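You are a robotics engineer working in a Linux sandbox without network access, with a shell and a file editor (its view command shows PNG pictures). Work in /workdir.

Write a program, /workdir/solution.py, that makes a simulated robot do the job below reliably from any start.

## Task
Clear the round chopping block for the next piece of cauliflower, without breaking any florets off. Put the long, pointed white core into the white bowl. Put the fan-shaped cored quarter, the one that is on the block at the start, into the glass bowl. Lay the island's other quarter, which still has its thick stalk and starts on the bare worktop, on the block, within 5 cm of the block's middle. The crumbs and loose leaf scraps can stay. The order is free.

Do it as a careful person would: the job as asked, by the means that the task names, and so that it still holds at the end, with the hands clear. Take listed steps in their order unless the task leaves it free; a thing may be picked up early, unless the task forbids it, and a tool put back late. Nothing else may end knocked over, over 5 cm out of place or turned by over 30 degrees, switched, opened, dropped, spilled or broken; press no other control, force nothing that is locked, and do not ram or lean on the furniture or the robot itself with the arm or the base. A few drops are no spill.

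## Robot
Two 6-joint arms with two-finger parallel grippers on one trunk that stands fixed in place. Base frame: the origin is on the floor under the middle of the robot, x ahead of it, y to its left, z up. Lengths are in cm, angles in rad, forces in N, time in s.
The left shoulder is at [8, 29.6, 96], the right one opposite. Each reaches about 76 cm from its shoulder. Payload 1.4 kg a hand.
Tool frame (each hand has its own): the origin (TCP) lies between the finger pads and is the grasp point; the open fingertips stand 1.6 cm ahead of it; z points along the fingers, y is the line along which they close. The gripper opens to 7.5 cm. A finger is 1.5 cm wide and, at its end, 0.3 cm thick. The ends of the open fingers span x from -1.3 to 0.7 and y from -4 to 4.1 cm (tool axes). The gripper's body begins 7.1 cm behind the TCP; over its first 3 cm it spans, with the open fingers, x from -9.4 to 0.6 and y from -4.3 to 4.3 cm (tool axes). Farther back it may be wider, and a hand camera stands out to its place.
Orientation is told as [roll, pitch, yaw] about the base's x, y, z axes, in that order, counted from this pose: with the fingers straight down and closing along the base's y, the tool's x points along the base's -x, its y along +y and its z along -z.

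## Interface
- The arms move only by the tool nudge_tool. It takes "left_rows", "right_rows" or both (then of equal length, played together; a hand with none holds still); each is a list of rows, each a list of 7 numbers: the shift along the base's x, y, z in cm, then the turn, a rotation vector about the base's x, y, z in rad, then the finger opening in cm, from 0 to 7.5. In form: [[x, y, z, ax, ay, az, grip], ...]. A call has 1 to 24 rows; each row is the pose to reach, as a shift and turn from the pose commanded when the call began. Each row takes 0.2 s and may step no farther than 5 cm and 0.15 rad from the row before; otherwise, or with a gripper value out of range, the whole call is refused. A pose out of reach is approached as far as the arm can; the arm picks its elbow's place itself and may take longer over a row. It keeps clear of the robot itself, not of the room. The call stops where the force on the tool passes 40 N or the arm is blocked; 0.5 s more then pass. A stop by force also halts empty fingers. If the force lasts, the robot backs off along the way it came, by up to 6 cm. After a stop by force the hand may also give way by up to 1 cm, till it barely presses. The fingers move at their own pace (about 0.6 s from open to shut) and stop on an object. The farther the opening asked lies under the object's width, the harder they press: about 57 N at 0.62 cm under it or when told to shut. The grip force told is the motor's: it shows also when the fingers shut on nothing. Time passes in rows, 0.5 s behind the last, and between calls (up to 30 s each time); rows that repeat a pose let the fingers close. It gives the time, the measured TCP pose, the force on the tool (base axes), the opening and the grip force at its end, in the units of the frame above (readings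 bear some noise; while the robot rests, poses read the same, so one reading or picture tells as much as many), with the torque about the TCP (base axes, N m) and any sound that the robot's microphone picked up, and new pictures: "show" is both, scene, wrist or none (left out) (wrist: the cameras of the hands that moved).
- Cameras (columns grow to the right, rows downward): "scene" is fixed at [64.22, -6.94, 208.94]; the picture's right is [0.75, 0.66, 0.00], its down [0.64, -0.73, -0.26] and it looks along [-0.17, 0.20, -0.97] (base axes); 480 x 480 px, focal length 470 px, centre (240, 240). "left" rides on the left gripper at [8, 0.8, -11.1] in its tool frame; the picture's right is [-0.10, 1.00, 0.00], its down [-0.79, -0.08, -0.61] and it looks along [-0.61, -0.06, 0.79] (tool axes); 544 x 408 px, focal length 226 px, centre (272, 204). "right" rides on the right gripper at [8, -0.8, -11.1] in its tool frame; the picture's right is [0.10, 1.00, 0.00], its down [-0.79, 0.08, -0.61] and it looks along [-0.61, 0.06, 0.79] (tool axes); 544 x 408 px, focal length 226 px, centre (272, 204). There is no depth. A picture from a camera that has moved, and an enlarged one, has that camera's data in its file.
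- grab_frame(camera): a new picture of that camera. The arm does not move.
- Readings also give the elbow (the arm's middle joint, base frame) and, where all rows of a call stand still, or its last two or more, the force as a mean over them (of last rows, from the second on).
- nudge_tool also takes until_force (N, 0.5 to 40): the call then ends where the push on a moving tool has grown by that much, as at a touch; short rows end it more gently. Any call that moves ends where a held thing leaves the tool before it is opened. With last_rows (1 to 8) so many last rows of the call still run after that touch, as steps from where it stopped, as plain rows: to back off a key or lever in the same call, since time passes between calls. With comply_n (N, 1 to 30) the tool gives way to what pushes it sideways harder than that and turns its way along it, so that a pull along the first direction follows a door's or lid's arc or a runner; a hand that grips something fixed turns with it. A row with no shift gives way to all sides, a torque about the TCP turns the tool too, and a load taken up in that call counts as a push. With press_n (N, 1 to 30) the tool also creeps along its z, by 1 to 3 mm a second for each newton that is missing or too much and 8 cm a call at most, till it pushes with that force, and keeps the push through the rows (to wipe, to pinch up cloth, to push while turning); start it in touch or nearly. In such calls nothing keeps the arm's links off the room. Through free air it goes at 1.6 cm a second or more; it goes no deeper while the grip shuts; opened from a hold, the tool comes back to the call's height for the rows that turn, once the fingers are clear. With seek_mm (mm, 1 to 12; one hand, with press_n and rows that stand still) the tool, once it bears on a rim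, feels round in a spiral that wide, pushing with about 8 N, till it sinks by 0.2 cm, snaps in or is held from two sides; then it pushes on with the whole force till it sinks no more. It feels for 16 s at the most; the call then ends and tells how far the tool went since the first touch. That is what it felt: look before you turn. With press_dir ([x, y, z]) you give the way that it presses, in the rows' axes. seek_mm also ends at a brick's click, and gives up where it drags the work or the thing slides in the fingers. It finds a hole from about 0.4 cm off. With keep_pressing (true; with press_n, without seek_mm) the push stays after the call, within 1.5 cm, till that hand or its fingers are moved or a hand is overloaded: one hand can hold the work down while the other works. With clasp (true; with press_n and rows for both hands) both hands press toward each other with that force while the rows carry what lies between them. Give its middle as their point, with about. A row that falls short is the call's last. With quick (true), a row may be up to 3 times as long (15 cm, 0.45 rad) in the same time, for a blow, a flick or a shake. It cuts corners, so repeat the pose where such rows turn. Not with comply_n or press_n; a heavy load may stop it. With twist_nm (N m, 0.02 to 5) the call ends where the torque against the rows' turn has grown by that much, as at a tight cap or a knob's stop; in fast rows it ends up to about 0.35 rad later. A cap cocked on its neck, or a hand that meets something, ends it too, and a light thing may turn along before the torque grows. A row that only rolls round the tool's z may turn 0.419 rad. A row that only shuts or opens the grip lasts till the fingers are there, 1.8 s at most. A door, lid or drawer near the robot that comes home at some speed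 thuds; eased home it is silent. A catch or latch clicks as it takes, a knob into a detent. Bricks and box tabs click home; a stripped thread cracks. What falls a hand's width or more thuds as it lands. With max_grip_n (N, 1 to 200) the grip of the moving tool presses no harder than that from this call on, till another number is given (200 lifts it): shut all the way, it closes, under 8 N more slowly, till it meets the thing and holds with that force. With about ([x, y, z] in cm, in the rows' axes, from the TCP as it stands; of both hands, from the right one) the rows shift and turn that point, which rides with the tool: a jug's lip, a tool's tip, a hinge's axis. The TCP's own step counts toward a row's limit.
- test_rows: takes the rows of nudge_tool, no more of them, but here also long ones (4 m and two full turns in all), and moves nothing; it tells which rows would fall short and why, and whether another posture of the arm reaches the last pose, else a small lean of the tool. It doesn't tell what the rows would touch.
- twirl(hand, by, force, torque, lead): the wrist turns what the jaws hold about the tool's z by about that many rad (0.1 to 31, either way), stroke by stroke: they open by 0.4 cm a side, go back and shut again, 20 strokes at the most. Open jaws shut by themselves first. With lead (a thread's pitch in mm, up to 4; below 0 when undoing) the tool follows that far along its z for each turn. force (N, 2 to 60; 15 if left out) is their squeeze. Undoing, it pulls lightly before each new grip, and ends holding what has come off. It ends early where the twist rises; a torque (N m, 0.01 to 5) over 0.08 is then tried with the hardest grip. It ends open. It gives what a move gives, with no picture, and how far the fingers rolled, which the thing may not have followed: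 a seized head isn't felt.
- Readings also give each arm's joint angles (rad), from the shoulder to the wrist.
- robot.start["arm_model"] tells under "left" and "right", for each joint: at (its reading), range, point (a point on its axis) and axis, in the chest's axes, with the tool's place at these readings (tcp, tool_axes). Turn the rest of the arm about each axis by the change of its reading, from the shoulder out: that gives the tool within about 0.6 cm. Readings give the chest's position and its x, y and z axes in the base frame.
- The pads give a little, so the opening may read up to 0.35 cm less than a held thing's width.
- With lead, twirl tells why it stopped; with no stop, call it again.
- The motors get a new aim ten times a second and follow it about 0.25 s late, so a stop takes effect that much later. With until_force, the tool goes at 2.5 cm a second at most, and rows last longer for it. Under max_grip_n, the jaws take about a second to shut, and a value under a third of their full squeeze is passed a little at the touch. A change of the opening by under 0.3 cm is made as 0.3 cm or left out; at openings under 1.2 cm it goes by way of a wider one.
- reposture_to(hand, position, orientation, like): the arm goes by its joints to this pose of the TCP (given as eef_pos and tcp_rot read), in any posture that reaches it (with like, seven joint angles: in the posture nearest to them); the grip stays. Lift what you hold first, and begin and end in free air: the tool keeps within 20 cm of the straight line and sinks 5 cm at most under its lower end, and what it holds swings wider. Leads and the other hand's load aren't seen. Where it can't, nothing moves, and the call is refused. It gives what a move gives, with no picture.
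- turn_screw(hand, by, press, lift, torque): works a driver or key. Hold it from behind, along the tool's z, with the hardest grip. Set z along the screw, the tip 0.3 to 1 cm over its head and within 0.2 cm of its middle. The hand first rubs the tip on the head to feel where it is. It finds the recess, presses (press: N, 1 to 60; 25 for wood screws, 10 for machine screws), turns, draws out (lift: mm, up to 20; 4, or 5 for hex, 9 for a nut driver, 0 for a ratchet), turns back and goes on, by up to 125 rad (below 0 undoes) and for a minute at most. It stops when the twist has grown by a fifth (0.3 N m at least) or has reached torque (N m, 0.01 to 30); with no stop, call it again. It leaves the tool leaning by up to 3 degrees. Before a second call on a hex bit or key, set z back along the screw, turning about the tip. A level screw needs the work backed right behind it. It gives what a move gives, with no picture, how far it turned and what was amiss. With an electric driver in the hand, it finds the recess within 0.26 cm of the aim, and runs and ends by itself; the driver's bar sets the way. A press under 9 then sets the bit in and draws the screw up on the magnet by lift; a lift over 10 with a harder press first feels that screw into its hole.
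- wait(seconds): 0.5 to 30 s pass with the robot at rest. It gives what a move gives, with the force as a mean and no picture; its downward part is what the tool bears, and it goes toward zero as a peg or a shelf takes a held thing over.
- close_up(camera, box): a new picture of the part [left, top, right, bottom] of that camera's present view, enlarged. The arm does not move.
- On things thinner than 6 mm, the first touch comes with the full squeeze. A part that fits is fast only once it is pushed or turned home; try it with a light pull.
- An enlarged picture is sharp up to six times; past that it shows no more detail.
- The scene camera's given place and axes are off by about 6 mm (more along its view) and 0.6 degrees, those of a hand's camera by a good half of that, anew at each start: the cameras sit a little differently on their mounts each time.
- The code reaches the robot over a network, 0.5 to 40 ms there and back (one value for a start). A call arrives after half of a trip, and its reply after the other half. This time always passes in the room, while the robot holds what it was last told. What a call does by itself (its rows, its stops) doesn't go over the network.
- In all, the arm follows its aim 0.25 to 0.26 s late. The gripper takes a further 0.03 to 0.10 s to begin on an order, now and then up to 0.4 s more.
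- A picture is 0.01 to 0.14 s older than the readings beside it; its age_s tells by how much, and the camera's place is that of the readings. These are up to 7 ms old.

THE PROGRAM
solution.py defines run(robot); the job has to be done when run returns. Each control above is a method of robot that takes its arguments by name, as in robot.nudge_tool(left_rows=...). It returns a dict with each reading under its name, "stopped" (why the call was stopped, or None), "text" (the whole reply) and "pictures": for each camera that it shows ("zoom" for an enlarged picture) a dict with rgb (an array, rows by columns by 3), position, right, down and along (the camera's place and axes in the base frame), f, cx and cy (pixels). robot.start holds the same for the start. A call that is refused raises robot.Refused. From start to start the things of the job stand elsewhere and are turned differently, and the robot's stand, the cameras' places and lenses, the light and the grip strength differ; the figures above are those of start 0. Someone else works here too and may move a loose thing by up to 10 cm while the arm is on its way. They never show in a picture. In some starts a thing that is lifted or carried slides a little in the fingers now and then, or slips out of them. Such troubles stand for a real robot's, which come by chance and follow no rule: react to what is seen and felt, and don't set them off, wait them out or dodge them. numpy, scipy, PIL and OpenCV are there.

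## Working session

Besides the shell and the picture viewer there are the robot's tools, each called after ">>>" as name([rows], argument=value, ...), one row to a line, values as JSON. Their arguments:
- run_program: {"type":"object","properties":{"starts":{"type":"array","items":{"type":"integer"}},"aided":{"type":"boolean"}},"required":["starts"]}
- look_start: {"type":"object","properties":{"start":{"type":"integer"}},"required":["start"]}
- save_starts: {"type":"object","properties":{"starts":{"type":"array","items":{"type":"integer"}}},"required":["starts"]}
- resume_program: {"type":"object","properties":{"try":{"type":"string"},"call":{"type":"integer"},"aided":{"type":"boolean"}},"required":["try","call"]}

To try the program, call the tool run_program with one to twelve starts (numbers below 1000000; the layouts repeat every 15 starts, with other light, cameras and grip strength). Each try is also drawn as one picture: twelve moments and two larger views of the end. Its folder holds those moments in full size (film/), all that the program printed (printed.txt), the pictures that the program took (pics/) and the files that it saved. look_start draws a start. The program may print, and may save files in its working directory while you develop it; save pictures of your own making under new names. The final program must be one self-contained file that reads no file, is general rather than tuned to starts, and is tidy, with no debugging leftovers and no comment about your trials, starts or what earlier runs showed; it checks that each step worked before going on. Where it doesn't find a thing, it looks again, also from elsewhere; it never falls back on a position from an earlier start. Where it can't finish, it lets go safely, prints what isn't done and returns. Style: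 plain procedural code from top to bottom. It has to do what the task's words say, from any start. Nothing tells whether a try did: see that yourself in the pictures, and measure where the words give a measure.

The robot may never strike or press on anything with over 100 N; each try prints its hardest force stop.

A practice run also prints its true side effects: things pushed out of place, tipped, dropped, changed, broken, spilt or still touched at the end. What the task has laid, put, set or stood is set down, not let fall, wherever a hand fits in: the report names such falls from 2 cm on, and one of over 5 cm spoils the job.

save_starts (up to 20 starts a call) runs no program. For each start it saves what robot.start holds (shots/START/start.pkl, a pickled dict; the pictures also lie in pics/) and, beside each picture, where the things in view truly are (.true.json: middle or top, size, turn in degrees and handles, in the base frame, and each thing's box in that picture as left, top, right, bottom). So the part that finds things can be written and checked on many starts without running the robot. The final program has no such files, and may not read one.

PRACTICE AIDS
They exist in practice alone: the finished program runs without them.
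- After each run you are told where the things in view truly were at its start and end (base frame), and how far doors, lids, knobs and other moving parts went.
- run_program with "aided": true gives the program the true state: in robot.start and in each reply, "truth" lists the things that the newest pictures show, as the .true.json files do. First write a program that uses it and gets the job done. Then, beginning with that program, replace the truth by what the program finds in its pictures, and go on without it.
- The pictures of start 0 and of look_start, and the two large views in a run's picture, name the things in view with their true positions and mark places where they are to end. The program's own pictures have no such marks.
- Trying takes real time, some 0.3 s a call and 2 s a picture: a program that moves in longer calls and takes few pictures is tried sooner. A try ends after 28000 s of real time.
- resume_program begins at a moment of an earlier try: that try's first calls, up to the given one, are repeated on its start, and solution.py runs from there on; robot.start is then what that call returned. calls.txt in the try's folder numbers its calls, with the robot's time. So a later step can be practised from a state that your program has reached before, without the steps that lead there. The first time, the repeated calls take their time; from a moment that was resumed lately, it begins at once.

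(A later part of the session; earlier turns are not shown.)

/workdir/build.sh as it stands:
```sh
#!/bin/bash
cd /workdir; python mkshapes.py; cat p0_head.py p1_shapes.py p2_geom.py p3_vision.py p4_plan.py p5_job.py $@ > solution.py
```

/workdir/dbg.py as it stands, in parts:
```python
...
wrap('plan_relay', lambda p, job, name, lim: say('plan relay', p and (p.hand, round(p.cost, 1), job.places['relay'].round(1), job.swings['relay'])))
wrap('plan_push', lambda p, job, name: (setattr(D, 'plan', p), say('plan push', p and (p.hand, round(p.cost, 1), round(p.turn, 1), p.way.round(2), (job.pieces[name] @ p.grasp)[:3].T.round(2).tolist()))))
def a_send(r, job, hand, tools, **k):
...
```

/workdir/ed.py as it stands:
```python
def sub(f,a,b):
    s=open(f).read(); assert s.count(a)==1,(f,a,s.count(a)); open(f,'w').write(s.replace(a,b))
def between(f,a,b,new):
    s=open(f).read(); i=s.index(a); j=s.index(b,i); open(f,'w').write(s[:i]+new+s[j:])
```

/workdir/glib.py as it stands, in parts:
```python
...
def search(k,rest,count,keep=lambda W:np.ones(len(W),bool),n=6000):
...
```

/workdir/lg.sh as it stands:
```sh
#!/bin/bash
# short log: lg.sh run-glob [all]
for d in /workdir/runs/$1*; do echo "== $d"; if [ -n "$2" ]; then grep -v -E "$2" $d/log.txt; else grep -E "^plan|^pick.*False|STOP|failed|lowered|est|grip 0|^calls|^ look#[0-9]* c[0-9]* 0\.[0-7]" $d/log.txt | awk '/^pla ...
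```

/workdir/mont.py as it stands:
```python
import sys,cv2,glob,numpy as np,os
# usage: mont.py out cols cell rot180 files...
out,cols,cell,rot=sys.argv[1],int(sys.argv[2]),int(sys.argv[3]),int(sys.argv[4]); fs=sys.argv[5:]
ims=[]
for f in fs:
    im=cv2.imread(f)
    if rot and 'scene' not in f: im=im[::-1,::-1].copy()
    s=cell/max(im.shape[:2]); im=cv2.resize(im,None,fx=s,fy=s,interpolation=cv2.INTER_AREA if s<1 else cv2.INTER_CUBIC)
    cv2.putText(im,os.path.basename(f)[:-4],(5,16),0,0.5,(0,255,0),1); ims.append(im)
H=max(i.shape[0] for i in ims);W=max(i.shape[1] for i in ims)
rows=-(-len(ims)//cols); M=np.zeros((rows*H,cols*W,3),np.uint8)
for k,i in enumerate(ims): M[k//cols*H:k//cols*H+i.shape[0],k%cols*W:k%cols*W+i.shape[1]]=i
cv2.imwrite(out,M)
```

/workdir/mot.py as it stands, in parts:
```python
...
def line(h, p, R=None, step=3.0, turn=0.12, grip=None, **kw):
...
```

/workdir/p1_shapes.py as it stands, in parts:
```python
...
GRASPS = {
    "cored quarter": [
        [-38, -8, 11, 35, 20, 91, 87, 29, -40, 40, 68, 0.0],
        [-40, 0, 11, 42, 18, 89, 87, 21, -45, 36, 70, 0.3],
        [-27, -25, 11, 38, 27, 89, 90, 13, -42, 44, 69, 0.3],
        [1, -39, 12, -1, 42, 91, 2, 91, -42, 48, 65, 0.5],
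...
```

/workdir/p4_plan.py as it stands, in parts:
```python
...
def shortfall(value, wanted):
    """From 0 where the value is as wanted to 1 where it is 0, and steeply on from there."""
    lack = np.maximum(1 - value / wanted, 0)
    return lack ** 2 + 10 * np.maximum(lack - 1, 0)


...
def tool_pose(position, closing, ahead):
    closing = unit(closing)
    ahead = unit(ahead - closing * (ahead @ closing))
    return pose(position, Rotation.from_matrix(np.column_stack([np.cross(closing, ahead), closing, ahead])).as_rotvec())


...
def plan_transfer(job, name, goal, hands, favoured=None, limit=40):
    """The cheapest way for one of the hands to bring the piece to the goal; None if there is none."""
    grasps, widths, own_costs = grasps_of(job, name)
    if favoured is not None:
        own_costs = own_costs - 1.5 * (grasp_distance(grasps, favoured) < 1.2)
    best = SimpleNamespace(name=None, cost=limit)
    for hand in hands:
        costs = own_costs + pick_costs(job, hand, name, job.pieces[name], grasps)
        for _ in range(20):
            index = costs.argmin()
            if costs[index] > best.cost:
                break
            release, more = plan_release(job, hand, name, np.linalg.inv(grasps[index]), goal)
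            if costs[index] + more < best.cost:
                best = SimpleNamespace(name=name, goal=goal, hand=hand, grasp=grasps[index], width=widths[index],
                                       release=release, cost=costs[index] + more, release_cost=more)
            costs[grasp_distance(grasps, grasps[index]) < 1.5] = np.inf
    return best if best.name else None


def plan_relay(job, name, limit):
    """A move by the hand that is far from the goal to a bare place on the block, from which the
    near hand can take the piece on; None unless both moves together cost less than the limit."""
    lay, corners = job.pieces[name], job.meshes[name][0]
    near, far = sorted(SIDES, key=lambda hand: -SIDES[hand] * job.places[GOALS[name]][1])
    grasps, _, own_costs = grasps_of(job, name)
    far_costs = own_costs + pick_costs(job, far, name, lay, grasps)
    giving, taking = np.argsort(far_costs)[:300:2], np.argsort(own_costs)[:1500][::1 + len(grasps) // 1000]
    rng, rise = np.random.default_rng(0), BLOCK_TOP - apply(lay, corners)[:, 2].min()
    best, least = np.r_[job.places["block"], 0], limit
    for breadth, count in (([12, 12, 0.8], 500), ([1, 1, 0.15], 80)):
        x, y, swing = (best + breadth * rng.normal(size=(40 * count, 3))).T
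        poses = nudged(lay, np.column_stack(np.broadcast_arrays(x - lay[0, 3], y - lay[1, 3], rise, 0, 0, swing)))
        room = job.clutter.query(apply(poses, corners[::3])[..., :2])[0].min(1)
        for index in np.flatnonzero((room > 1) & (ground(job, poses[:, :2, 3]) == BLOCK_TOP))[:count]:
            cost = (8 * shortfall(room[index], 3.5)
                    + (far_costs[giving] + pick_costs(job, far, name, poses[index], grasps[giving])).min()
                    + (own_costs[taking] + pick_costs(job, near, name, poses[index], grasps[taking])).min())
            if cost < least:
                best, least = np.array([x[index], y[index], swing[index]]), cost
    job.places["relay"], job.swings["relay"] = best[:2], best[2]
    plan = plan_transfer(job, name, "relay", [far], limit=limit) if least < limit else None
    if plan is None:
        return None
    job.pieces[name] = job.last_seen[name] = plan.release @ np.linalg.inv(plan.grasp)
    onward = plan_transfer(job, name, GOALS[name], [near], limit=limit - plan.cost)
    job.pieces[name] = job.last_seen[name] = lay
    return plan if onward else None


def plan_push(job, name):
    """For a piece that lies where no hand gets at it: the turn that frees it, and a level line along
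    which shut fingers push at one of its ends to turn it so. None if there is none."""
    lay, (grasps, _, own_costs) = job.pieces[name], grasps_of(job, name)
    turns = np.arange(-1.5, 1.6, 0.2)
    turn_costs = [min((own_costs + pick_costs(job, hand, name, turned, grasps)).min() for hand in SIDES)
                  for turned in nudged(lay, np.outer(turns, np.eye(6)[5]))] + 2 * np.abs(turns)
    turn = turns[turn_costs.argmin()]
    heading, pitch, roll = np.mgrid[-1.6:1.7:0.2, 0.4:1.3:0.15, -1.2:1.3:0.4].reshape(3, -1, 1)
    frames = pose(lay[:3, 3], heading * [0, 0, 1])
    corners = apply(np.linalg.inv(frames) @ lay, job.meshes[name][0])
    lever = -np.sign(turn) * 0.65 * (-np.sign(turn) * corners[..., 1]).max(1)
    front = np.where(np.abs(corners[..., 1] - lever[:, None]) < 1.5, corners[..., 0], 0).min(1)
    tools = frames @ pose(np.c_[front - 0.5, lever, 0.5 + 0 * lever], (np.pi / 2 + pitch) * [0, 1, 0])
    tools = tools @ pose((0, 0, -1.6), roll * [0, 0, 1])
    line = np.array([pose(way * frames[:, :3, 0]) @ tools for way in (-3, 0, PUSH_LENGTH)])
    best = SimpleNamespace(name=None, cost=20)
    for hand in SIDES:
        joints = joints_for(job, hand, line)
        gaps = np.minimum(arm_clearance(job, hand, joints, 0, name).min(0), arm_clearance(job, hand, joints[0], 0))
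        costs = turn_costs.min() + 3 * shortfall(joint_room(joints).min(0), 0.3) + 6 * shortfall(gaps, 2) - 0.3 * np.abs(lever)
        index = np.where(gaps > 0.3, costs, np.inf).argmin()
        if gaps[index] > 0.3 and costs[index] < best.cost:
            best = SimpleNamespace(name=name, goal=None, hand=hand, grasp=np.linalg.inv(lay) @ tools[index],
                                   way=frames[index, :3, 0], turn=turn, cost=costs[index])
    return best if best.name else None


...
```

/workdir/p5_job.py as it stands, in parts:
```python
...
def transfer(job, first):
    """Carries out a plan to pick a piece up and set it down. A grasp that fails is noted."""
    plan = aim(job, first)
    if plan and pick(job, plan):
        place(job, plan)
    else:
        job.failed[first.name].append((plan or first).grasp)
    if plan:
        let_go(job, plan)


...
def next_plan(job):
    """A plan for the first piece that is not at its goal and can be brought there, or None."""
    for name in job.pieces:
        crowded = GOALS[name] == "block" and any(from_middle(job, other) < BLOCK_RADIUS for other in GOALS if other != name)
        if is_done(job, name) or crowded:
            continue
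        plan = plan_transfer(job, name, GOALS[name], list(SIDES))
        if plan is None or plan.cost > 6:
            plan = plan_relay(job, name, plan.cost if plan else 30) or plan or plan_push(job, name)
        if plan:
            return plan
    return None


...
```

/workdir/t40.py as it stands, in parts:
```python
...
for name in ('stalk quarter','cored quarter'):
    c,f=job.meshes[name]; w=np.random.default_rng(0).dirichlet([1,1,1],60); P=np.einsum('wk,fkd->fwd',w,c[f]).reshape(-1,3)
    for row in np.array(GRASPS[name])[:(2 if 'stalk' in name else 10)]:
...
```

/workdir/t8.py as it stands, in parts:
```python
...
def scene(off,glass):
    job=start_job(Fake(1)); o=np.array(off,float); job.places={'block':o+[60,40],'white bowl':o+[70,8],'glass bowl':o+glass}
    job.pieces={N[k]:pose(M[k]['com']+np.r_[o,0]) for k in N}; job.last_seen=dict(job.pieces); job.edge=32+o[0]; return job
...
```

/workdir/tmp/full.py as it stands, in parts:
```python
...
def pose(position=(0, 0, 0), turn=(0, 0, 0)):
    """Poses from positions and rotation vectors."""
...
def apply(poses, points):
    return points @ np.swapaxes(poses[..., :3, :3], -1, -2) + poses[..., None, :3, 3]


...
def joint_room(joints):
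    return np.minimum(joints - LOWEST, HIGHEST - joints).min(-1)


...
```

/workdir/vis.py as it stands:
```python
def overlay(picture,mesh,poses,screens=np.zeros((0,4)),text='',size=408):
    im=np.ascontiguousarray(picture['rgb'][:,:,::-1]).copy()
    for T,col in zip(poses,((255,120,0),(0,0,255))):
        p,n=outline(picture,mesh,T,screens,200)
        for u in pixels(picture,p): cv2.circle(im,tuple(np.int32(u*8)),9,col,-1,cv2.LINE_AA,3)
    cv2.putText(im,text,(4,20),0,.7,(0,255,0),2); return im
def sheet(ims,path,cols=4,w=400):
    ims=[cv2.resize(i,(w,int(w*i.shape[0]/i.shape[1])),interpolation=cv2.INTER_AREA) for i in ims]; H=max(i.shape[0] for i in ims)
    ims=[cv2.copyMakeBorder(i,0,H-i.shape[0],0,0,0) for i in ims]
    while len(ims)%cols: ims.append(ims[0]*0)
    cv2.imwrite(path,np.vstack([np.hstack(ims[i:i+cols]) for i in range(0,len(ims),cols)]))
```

```bash
cd /workdir && cat > e1.py <<'E'
from ed import *
sub('p4_plan.py','''def plan_push(job, name):
    """For a piece that lies where no hand gets at it: the turn that frees it, and a level line along
    which shut fingers push at one of its ends to turn it so. None if there is none."""''','''def plan_push(job, name, limit):
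    """For a piece that is hard to get at: the turn that frees it, and a level line along which shut
    fingers push at one of its ends to turn it so. None unless that and the pick cost less than the limit."""''')
sub('p4_plan.py','best = SimpleNamespace(name=None, cost=20)','best = SimpleNamespace(name=None, cost=limit)')
sub('p4_plan.py','''        costs = turn_costs.min() + 3 * shortfall(joint_room(joints).min(0), 0.3) + 6 * shortfall(gaps, 2) - 0.3 * np.abs(lever)
        index = np.where(gaps > 0.3, costs, np.inf).argmin()
        if gaps[index] > 0.3 and costs[index] < best.cost:
''','''        costs = 3 * shortfall(joint_room(joints).min(0), 0.3) + 6 * shortfall(gaps, 2) - 0.3 * np.abs(lever)
        costs = np.where(gaps > 0.3, costs + turn_costs.min() + 4, np.inf)
        index = costs.argmin()
        if costs[index] < best.cost:
''')
sub('p4_plan.py','''    giving, taking = np.argsort''','''    if far_costs.min() > limit:
        return None
    giving, taking = np.argsort''')
between('p5_job.py','''        if plan is None or plan.cost > 6:''','''        if plan:
            return plan''','''        if plan is None:
            plan = plan_relay(job, name, 30) or plan_push(job, name, 30)
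        elif plan.cost > 5:
            plan = plan_relay(job, name, plan.cost) or plan_push(job, name, plan.cost - plan.release_cost) or plan
''')
sub('dbg.py',"lambda p, job, name: (setattr(D, 'plan', p),","lambda p, job, name, lim: (p and setattr(D, 'plan', p),")
E
python e1.py; ./build.sh dbg.py
```

```text
(no output)
```

>>> resume_program(try="026_start134", call=204, aided=true)

```text
start 134: the program ran to its end; ended at 393 s after 80 calls; force stops 0; side effects: none; picture: runs/029_start134/film.png
truly, at the start (base frame, cm): cauliflower core middle [56.2, 14.8, 102.0], turned 90.0 degrees; white bowl middle [70.0, -22.0, 95.9], turned 90.0 degrees; cored cauliflower quarter middle [55.4, -3.2, 105.4], turned 90.0 degrees; glass bowl middle [45.0, -33.2, 96.1], turned 158.0 degrees; cauliflower quarter middle [40.0, -11.1, 98.4], turned -90.0 degrees; chopping block top [60.0, 10.0, 99.2], turned 90.0 degrees; cauliflower floret middle [37.8, -14.0, 96.5], turned -90.0 degrees; cauliflower leaf middle [42.7, -14.8, 96.7], turned -90.0 degrees; cauliflower floret middle [37.2, -12.6, 94.4], turned -90.0 degrees; cauliflower floret middle [42.6, -13.6, 96.4], turned -90.0 degrees; cauliflower floret middle [42.8, -12.4, 94.2], turned -90.0 degrees; cauliflower floret middle [37.3, -9.0, 94.0], turned -90.0 degrees; east island top drawer middle [55.2, 35.0, 76.2], slid to 0.0 (shut 0.0, open 42.0); cauliflower floret middle [42.3, -8.6, 93.9], turned -90.0 degrees; sheet pan middle [66.4, 42.8, 92.6], turned 72.0 degrees
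truly, at the end (base frame, cm): cauliflower core middle [69.9, -22.2, 95.6], turned 125.0 degrees; white bowl middle [70.0, -22.0, 95.9], turned 90.0 degrees; cored cauliflower quarter middle [43.8, -33.1, 98.1], turned 91.0 degrees; glass bowl middle [45.1, -33.2, 96.1], turned 158.0 degrees; cauliflower quarter middle [61.5, 10.5, 106.2], turned -59.0 degrees; cauliflower floret middle [40.9, -31.4, 97.1], turned 91.0 degrees; cauliflower floret middle [46.6, -38.1, 97.7], turned 91.0 degrees; cauliflower floret middle [43.5, -36.8, 95.5], turned 91.0 degrees; cauliflower floret middle [42.0, -33.2, 94.7], turned 91.0 degrees; cauliflower floret middle [45.7, -29.8, 95.8], turned 91.0 degrees; cauliflower floret middle [48.1, -35.7, 95.6], turned 91.0 degrees; cauliflower floret middle [47.6, -31.7, 94.9], turned 91.0 degrees; cauliflower leaf middle [47.6, -28.7, 94.7], turned 91.0 degrees; cauliflower crumb middle [56.2, 21.4, 99.3], turned 90.0 degrees
truly, parts that move: east island top drawer slides from 0 (shut) to 420 (open) mm: 0 at the start, 0 to 0 on the way, 0 at the end; west island top drawer slides from 0 (shut) to 420 (open) mm: 0 at the start, 0 to 0 on the way, 0 at the end
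```

```bash
cd /workdir; ./lg.sh 029 'vessels|fingers'; python mont.py tmp/a.png 4 400 0 runs/029_start134/film/0[0-7]*.png
```

```text
== /workdir/runs/029_start134
 match#2 stalk quarter 1 0.95 [ 41. -11.6 94.8] tilt 1 T[40.6, -11.1, 98.4] y-73 t0
survey c4 ['cored quarter', 'stalk quarter', 'core'] {'core', 'cored quarter'}
plan None stalk quarter
plan relay None
plan push ('right', np.float64(3.3), np.float64(-0.3), array([0.92, 0.39, 0. ]), [[-0.06, -0.8, -0.59], [-0.62, 0.5, -0.61], [0.79, 0.33, -0.52], [34.
 look#3 c6 0.91/1 step [ 0.9 -2.3 -0.7] 4d miss [ -3.74 -3.35 -14.5 ] [ 2. -4. 3.] w0.0 lag [-0.1 0.2 -0.4] T[40.6, -11.1, 98.4] y-73 t0
 look#4 c9 0.92/1 step [-0.3 -0.2 1.1] 1d miss [ 1.81 1.68 -3.3 ] [ 1. -0. -0.] w0.0 lag [-0.1 0.1 -0.5] T[40.6, -11.1, 98.4] y-73 t0
 look#5 c11 0.91/1 step [-0. 0.1 0.1] 0d miss [ 0.92 0.61 -0.86] [ 2. -0. -1.] w0.0 lag [0.2 0.5 0.1] T[40.6, -11.1, 98.4] y-73 t0
 look#6 c13 0.88/1 step [0.1 0.1 0.1] 0d miss [ 0.26 -0.04 0.04] [ 2. -0. -0.] w0.0 lag [0.2 0.4 0.1] T[40.6, -11.1, 98.4] y-73 t0
 look#7 c15 0.93/1 step [ 0. -0. -0.] 0d miss [-0.17 -0.53 0.98] [ 2. -0. -0.] w0.0 lag [0.2 0.4 0.1] T[40.6, -11.1, 98.4] y-73 t0
 look#8 c18 0.91/3 step [-0.1 -0.1 0.1] 7d miss [-0.38 -0.88 1.16] [-2. -6. -3.] w0.0 lag [-0.2 -0.4 -0.5] T[40.7, -11.1, 98.4] y-81 t0
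 look#9 c21 0.88/3 step [-0.2 -0.1 -0.2] 11d miss [-0.07 -1.01 1.21] [ -7. -13. -8.] w0.0 lag [-0.3 -0.5 -1.2] T[41.0, -11.2, 98.4] y-90 t1
 match#10 stalk quarter 1 0.95 [ 41.4 -11.9 94.8] tilt 1 T[41.0, -11.4, 98.4] y-90 t0
survey c27 ['cored quarter', 'stalk quarter', 'core'] {'core', 'cored quarter'}
plan stalk quarter right 1.5/1.2 g[ 1 -24 19] z[ 0.94 0.01 -0.34] y[0.26 0.61 0.75] rel z 102.6 tilt 2
 look#11 c30 0.91/1 step [-0. -0.1 0.6] 2d miss [ 0.06 -0.25 -11.56] [-1. 1. -0.] w7.47 lag [ 0.3 -0.3 -0.4] T[41.0, -11.4, 98.4] y-90 t0
plan stalk quarter right 0.0/1.2 g[ 1 -24 19] z[ 0.94 0. -0.34] y[0.27 0.61 0.74] rel z 102.6 tilt 2
 look#12 c33 0.86/3 step [ 0.2 -0. -0.2] 1d miss [-0.13 -0.21 -5.87] [ 1. -0. -0.] w7.47 lag [0.1 0.4 0.5] T[41.0, -11.4, 98.4] y-90 t0
 look#13 c36 0.83/3 step [0. 0. 0.] 0d miss [-0.01 0.01 -3.45] [-0. -0. -0.] w7.47 lag [-0.2 0.3 0.1] T[41.1, -11.4, 98.4] y-88 t0
 look#14 c38 0.77/3 step [-0. 0.1 0.1] 0d miss [ 0.09 0.05 -1.73] [-0. -0. 0.] w7.5 lag [0.2 0.4 0.5] T[41.2, -11.4, 98.4] y-85 t0
 look#15 c42 0.77/3 step [ 0.1 -0. 0. ] 0d miss [-0.05 0.06 -0.1 ] [-0. -0. -1.] w7.47 lag [-0.3 0. -0. ] T[41.4, -11.4, 98.4] y-80 t0
 grip 0 c43 w6.88 F29.0 dz 0.0
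pick c45 True
 look#16 c46 0.67/3 step [ 0.4 -0.2 0.5] 4d miss [ 0.04 -0.47 -0.68] [-3. -2. 0.] w6.88 lag [1. 0.7 3.2] T[41.3, -11.3, 100.9] y-80 t2
 look#17 c50 0.80/3 step [-0.1 0.2 -0.6] 17d miss [ 0.06 -0.74 -0.66] [-13. -15. 5.] w6.88 lag [-0.7 0.1 -0.2] T[59.9, 9.1, 108.2] y-57 t1
 look#18 c55 0.83/3 step [-0.4 0.9 -0.5] 2d miss [ 0.24 -0.24 0.19] [-14. -15. 8.] w6.88 lag [-0.3 -0.4 1.9] T[60.3, 9.2, 108.2] y-68 t10
 look#19 c59 0.82/3 step [-0.1 0.3 -0.1] 1d miss [ 0.35 -0.11 0.45] [-13. -15. 9.] w6.88 lag [ 0.5 -0.1 -2.4] T[60.6, 9.9, 109.1] y-57 t11
 lowered c67 off [ 0.3 -0. 0.6] com [ 60.6 9.1 104.1] F [-5.7, -4.4, -0.8]
 est [ 60.7 9.6 107.6] T[60.9, 9.6, 106.4] y-57 t13
placed c68 [ 60.6 9.1 104.1]
 grip 7.5 c69 w7.5 F0.2 dz 0.5
 match#20 stalk quarter 1 0.89 [ 61.9 10.3 102.6] tilt 2 T[61.5, 10.5, 106.2] y-59 t3
survey c77 ['cored quarter', 'stalk quarter', 'core'] {'core', 'cored quarter'}
calls 77
```

```bash
cd /workdir && cat > t45.py <<'E'
import glob,re
for f in sorted(glob.glob('runs/01[79]*/log.txt')+glob.glob('runs/02*/log.txt')):
    L=open(f).read().split('\n'); cur=None
    for l in L:
        if l.startswith('plan'):
            m=re.match(r'plan stalk quarter (\w).*g\[(.*?)\] z\[(.*?)\]',l); cur=None
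            if m: cur=f"{f[5:-8].replace('_start','/')} {m[1]} g{m[2].split()[1]} zy{float(m[3].split()[1]):5.2f} "; o=[]
        elif cur and l.startswith(' look'):
            m=re.search(r'c\d+ (\S+)/.*miss \[(.*?)\].*T\[(.*?)\] y(\S+) t(\d+)',l)
            if m:
                v=[float(x) for x in m[2].split()]
                if v[2]>-4.5: o.append(f'{v[1]:5.2f}@{-v[2]:.1f}:{int(m[4])+90}/{m[5]}')
        elif cur and l.startswith((' grip 0','pick')): print(cur,' '.join(o[:7]),l.split()[3] if 'grip' in l else 'FAIL'); cur=None
E
python t45.py
```

```text
017/2 l g-23 zy-0.16   0.00@3.4:0/0 -0.02@1.7:0/0 -0.06@-0.1:0/0 w7.04
017/5 r g-25 zy 0.32   0.02@3.4:0/0  0.00@1.8:0/0 -0.06@-0.1:0/0 w7.09
017/6 l g-23 zy-0.16  -0.07@3.3:0/0  0.09@1.6:0/0  0.10@-0.1:0/0 w0.0
017/6 l g-23 zy-0.11   0.07@3.3:3/0 -0.11@1.5:3/0 -0.06@-0.2:3/0 w2.92
017/6 l g-31 zy-0.56   0.35@3.4:3/0  0.14@3.5:3/0 -0.11@2.3:9/0  0.12@1.8:9/0  0.01@-0.1:9/0 w2.66
017/6 l g-23 zy-0.06  -0.16@3.4:7/0  0.14@1.6:7/0 -0.05@-0.1:7/0 w3.17
017/6 l g-31 zy-0.51  -0.10@3.4:7/0  0.09@1.8:7/0 -0.01@0.0:7/0 w2.48
017/6 l g-23 zy-0.06  -0.02@3.3:7/0 -0.06@1.6:7/0  0.01@0.1:7/0 w0.0
017/6 l g-31 zy-0.63   0.33@3.4:-2/0  0.04@3.5:-2/0 -0.33@2.0:-2/5 -0.23@1.9:-2/6  0.47@1.2:-2/0  0.03@-0.1:-2/0 w2.59
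017/6 l g-23 zy-0.20  -0.21@3.4:-3/0 -0.06@3.5:-3/0  0.11@1.7:-3/0 -0.03@-0.0:-3/0 w2.88
017/6 l g-31 zy-0.64   0.14@3.3:-3/0 -0.02@1.8:-3/0  0.09@-0.1:-3/0 w2.45
017/6 l g-23 zy-0.21   0.07@3.4:-3/0  0.06@1.7:-3/0 -0.09@0.0:-3/0 w2.84
017/6 l g-31 zy-0.63   0.36@3.4:-3/0 -0.26@3.5:-3/0  0.09@3.5:-3/0  0.19@1.6:-3/0 -0.06@-0.1:-3/0 w2.45
017/6 l g-23 zy-0.21  -0.01@3.3:-3/0  0.02@1.7:-3/0  0.04@-0.2:-3/0 w3.02
019/18 l g-28 zy-0.15   0.11@3.4:0/0 -0.04@1.6:0/0  0.02@0.2:0/0 w6.91
019/21 l g-25 zy-0.06  -0.07@3.6:0/0  0.24@2.3:0/0 -0.17@1.6:1/0 -0.04@-0.0:1/0 w6.73
019/29 l g-25 zy 0.06   0.34@3.8:1/0 -0.30@3.2:1/0  0.06@3.4:1/0 -0.27@2.6:1/6 -0.17@2.3:2/15  0.40@1.4:2/10  0.23@-0.9:7/0 w7.16
019/34 l g-25 zy-0.05   0.06@3.5:0/0  0.15@1.6:0/0  0.03@0.1:0/0 w7.0
020/20 r g-25 zy 0.15  -0.12@3.5:0/0 -0.07@1.8:0/0 -0.12@0.1:0/0 w7.06
020/30 l g-25 zy 0.18  -0.11@3.5:0/0  0.09@1.6:1/0  0.12@-0.0:2/0 w7.06
020/36 l g-25 zy-0.06   0.10@3.5:1/0  0.23@1.6:1/0 -0.14@1.7:1/0  0.11@0.1:1/0 w6.9
020/44 l g-25 zy 0.06   0.03@3.6:0/0  0.35@2.1:4/0 -0.12@1.2:6/7  0.00@1.2:1/6  0.05@1.6:0/14  0.10@1.6:0/14 FAIL
020/44 r g-25 zy 0.19   0.02@3.5:0/0 -0.04@1.8:0/0  0.17@-0.0:0/0 w7.07
021/45 l g-24 zy 0.18  -0.01@3.5:0/0 -0.02@1.6:1/0 -0.01@-0.1:1/0 w7.06
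021/48 l g-27 zy-0.17   0.24@4.0:0/0 -0.08@3.5:0/0  0.02@1.8:0/0 -0.09@-0.1:0/0 w6.24
021/49 l g-24 zy-0.07   0.38@3.4:0/0 -0.01@3.4:3/0  0.07@3.4:3/0 -0.31@2.8:3/8  0.21@3.2:3/2 -0.06@3.2:2/0  0.05@2.1:6/0 w6.95
021/50 r g-24 zy 0.17  -0.23@3.5:0/0 -0.08@3.5:0/0  0.02@1.8:0/0  0.07@-0.1:1/0 w7.0
021/51 l g-24 zy-0.06  -0.01@3.5:0/0 -0.02@1.6:1/0 -0.02@0.0:4/0 w6.94
021/55 l g-24 zy-0.04   0.21@3.3:0/0  0.09@3.4:1/0 -0.16@2.8:-1/9  0.24@2.4:-3/0 -0.10@3.5:-4/0 -0.32@2.9:-6/10  0.05@3.2:-7/1 w6.65
021/56 l g-24 zy 0.18   0.10@3.4:0/0 -0.00@1.7:0/0  0.00@-0.1:0/0 w7.07
021/59 l g-24 zy 0.07  -0.25@3.6:6/0  4.02@4.1:9/9  4.10@4.1:9/9  4.13@4.1:9/9  4.38@4.0:9/9  1.84@2.4:41/13 FAIL
021/59 r g-24 zy 0.37   0.13@3.4:26/0 -0.10@2.6:26/9 -0.35@3.4:26/0 -0.01@3.5:24/0 -0.24@1.7:26/0  0.08@1.1:26/1  0.16@1.7:19/0 w7.04
024/66 l g-24 zy-0.06   0.11@3.3:0/0 -0.08@1.8:0/0  0.17@-0.1:0/0 w6.9
024/74 r g-24 zy 0.05   0.07@3.5:0/0 -0.04@1.8:0/0 -0.03@-0.2:1/0 w6.76
024/81 l g-24 zy-0.05  -0.01@3.5:0/0  0.15@1.6:9/1 -0.01@3.9:4/0  0.08@3.5:6/0  0.02@1.8:7/0 -0.12@0.1:7/0 w6.94
024/89 r g-24 zy 0.06  -0.05@3.6:0/0  0.08@1.7:0/0  0.06@0.1:0/0 w7.06
025/104 r g-24 zy 0.04  -0.00@3.5:0/0 -0.14@1.6:1/1 -0.12@0.0:3/0 w7.05
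025/119 r g-24 zy 0.06  -0.05@3.5:0/0 -0.06@1.6:0/0 -0.06@0.1:0/0 w6.96
026/134 l g-24 zy 0.07  -0.12@3.6:0/0  0.19@2.3:16/0  7.15@2.7:17/0  7.97@3.3:17/0  7.96@3.3:17/0 FAIL
026/149 r g-24 zy 0.00   0.26@3.6:0/0 -0.07@3.5:0/0 -0.22@1.7:0/0 -0.02@1.6:0/0 -0.00@-0.1:1/0 w6.96
029/134 r g-24 zy 0.00   0.01@3.5:2/0  0.05@1.7:5/0  0.06@0.1:10/0 w6.88
```

```bash
cd /workdir && ./build.sh && cat > t46.py <<'E'
from t8 import *
job=scene((0,-30),(45,-3.2)); c,f=job.meshes['stalk quarter']; w=np.random.default_rng(0).dirichlet([1,1,1],400); P=np.einsum('wk,fkd->fwd',w,c[f]).reshape(-1,3)
ims=[]
def draw(G,ax,txt):
    L=apply(np.linalg.inv(G),P); im=np.full((480,480,3),255,np.uint8); k=30
    a,b,d=ax; o=np.argsort(-L[:,d] if d==2 else L[:,d]); L=L[o]
    if d==0: L=L[(L[:,0]<0.9)]
    if d==1: L=L[np.abs(L[:,1])>3.0]
    u=np.int32(240+k*L[:,a]); v=np.int32(240-k*L[:,b]); ok=(u>=0)&(u<479)&(v>=0)&(v<479)
    val=np.abs(L[:,1])*250-750 if d==1 else L[:,d]*30+128
    col=cv2.applyColorMap(np.uint8(np.clip(val,0,255))[:,None],cv2.COLORMAP_JET)[:,0]
    for du in (0,1):
        for dv in (0,1): im[v[ok]+dv,u[ok]+du]=col[ok]
    for g in range(-7,8): im[240+k*g,::4]=100; im[::4,240+k*g]=100
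    pt=lambda x,y:(int(240+k*x),int(240-k*y))
    if d==2:
        for s in (-1,1): cv2.line(im,pt(-1.5,s*3.75),pt(.7,s*3.75),(0,0,0),2)
    if d==1: cv2.polylines(im,[np.array([pt(.7,1.6),pt(-.4,1.6),pt(-6,-3.8),pt(.7,-6)])],True,(0,0,0),2)
    cv2.putText(im,txt,(3,16),0,.55,(0,0,0),2); return im
for row in np.array(GRASPS['stalk quarter'])[:2]:
    for ang in (0,-16):
        G=tool_pose(row[:3]/10,row[3:6],row[6:9])@pose(turn=(0,np.radians(ang),0))
        ims+=[draw(G,(0,1,2),f'{row[:3]} {ang} x-y'),draw(G,(0,2,1),'x-z |y|>3')]
sheet(ims,'tmp/a.png',4,400)
E
python t46.py
```

```text
(no output)
```

View /workdir/tmp/a.png

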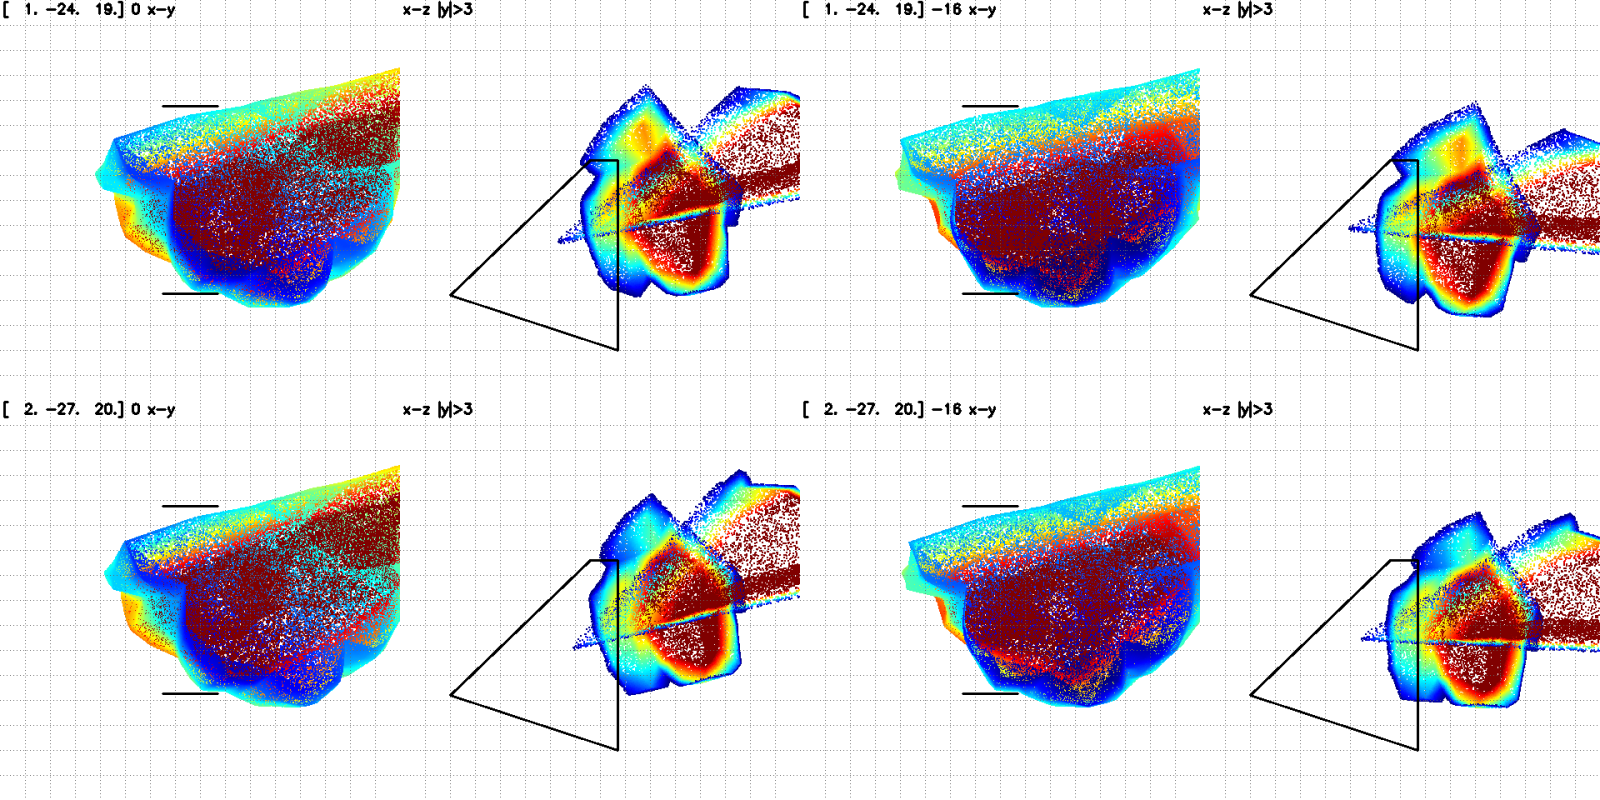

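```bash
cd /workdir && ls && cat build.sh && wc -l p*.py && cat grasps.txt
```

```text
anti.py
build.sh
carve.py
crumbs.py
dbg.py
e1.py
ed.py
exp.py
expF.py
expK.py
glib.py
grasps.txt
gsearch.py
kin.py
lg.sh
lk.sh
mesh.py
mkshapes.py
mont.py
mot.py
mvs.py
p0_head.py
p1_shapes.py
p2_geom.py
p3_vision.py
p4_plan.py
p5_job.py
pics
planes.py
runs
sfm1.py
sfm2.py
sfm3.py
shape.py
shots
showmesh.py
slices.py
solution.py
start0
t1.py
t10.py
t11.py
t12.py
t13.py
t14.py
t15.py
t16.py
t17.py
t18.py
t19.py
t2.py
t20.py
t21.py
t22.py
t23.py
t24.py
t25.py
t26.py
t27.py
t28.py
t29.py
t3.py
t30.py
t31.py
t32.py
t33.py
t34.py
t35.py
t36.py
t37.py
t38.py
t39.py
t4.py
t40.py
t41.py
t42.py
t43.py
t44.py
t45.py
t46.py
t5.py
t6.py
t7.py
t8.py
t9.py
tmp
util.py
views.py
views2.py
vis.py
#!/bin/bash
cd /workdir; python mkshapes.py; cat p0_head.py p1_shapes.py p2_geom.py p3_vision.py p4_plan.py p5_job.py $@ > solution.py
   46 p0_head.py
   91 p1_shapes.py
  153 p2_geom.py
  394 p3_vision.py
  276 p4_plan.py
  356 p5_job.py
   33 planes.py
 1349 total
# Pinches that hold a quarter, in its frame: grasp point (mm), closing line, direction of the fingers,
# how far the hand may turn either way about the closing line (degrees), width (mm) and cost.
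GRASPS = {
    "cored quarter": [
        [-38, -8, 11, 35, 20, 91, 87, 29, -40, 40, 68, 0.0],
        [-40, 0, 11, 42, 18, 89, 87, 21, -45, 36, 70, 0.3],
        [-27, -25, 11, 38, 27, 89, 90, 13, -42, 44, 69, 0.3],
        [1, -39, 12, -1, 42, 91, 2, 91, -42, 48, 65, 0.5],
        [-13, -37, 14, 19, 47, 86, 69, 56, -46, 36, 66, 0.8],
        [-43, 15, 13, 42, -8, 90, 83, -37, -42, 36, 68, 0.8],
        [-46, 4, 17, -54, -3, -84, 83, -15, -53, 44, 66, 0.8],
        [-42, 15, 15, -51, 13, -85, 69, -52, -50, 44, 68, 1.0],
        [-5, -46, 17, -9, -47, -88, -1, 88, -47, 28, 61, 1.2],
        [-40, -15, 15, -46, -16, -88, 71, 53, -46, 48, 68, 1.2]],
    "stalk quarter": [
        [1, -24, 19, 28, 61, 74, 87, 17, -46, 24, 71, 0.0],
        [2, -27, 20, 35, 62, 70, 80, 15, -54, 28, 70, 0.6],
        [2, -32, 23, -28, -61, -74, -1, 78, -63, 24, 71, 2.0]],
}
# The section of the core's thick end, without the stubs.
CORE_SECTION = np.array([[1.6, 0, -1.45], [-1.9, 0, -1.45], [-1.5, 0, 0.2], [-0.5, 0, 1.1], [0.8, 0, 1.5]])
```

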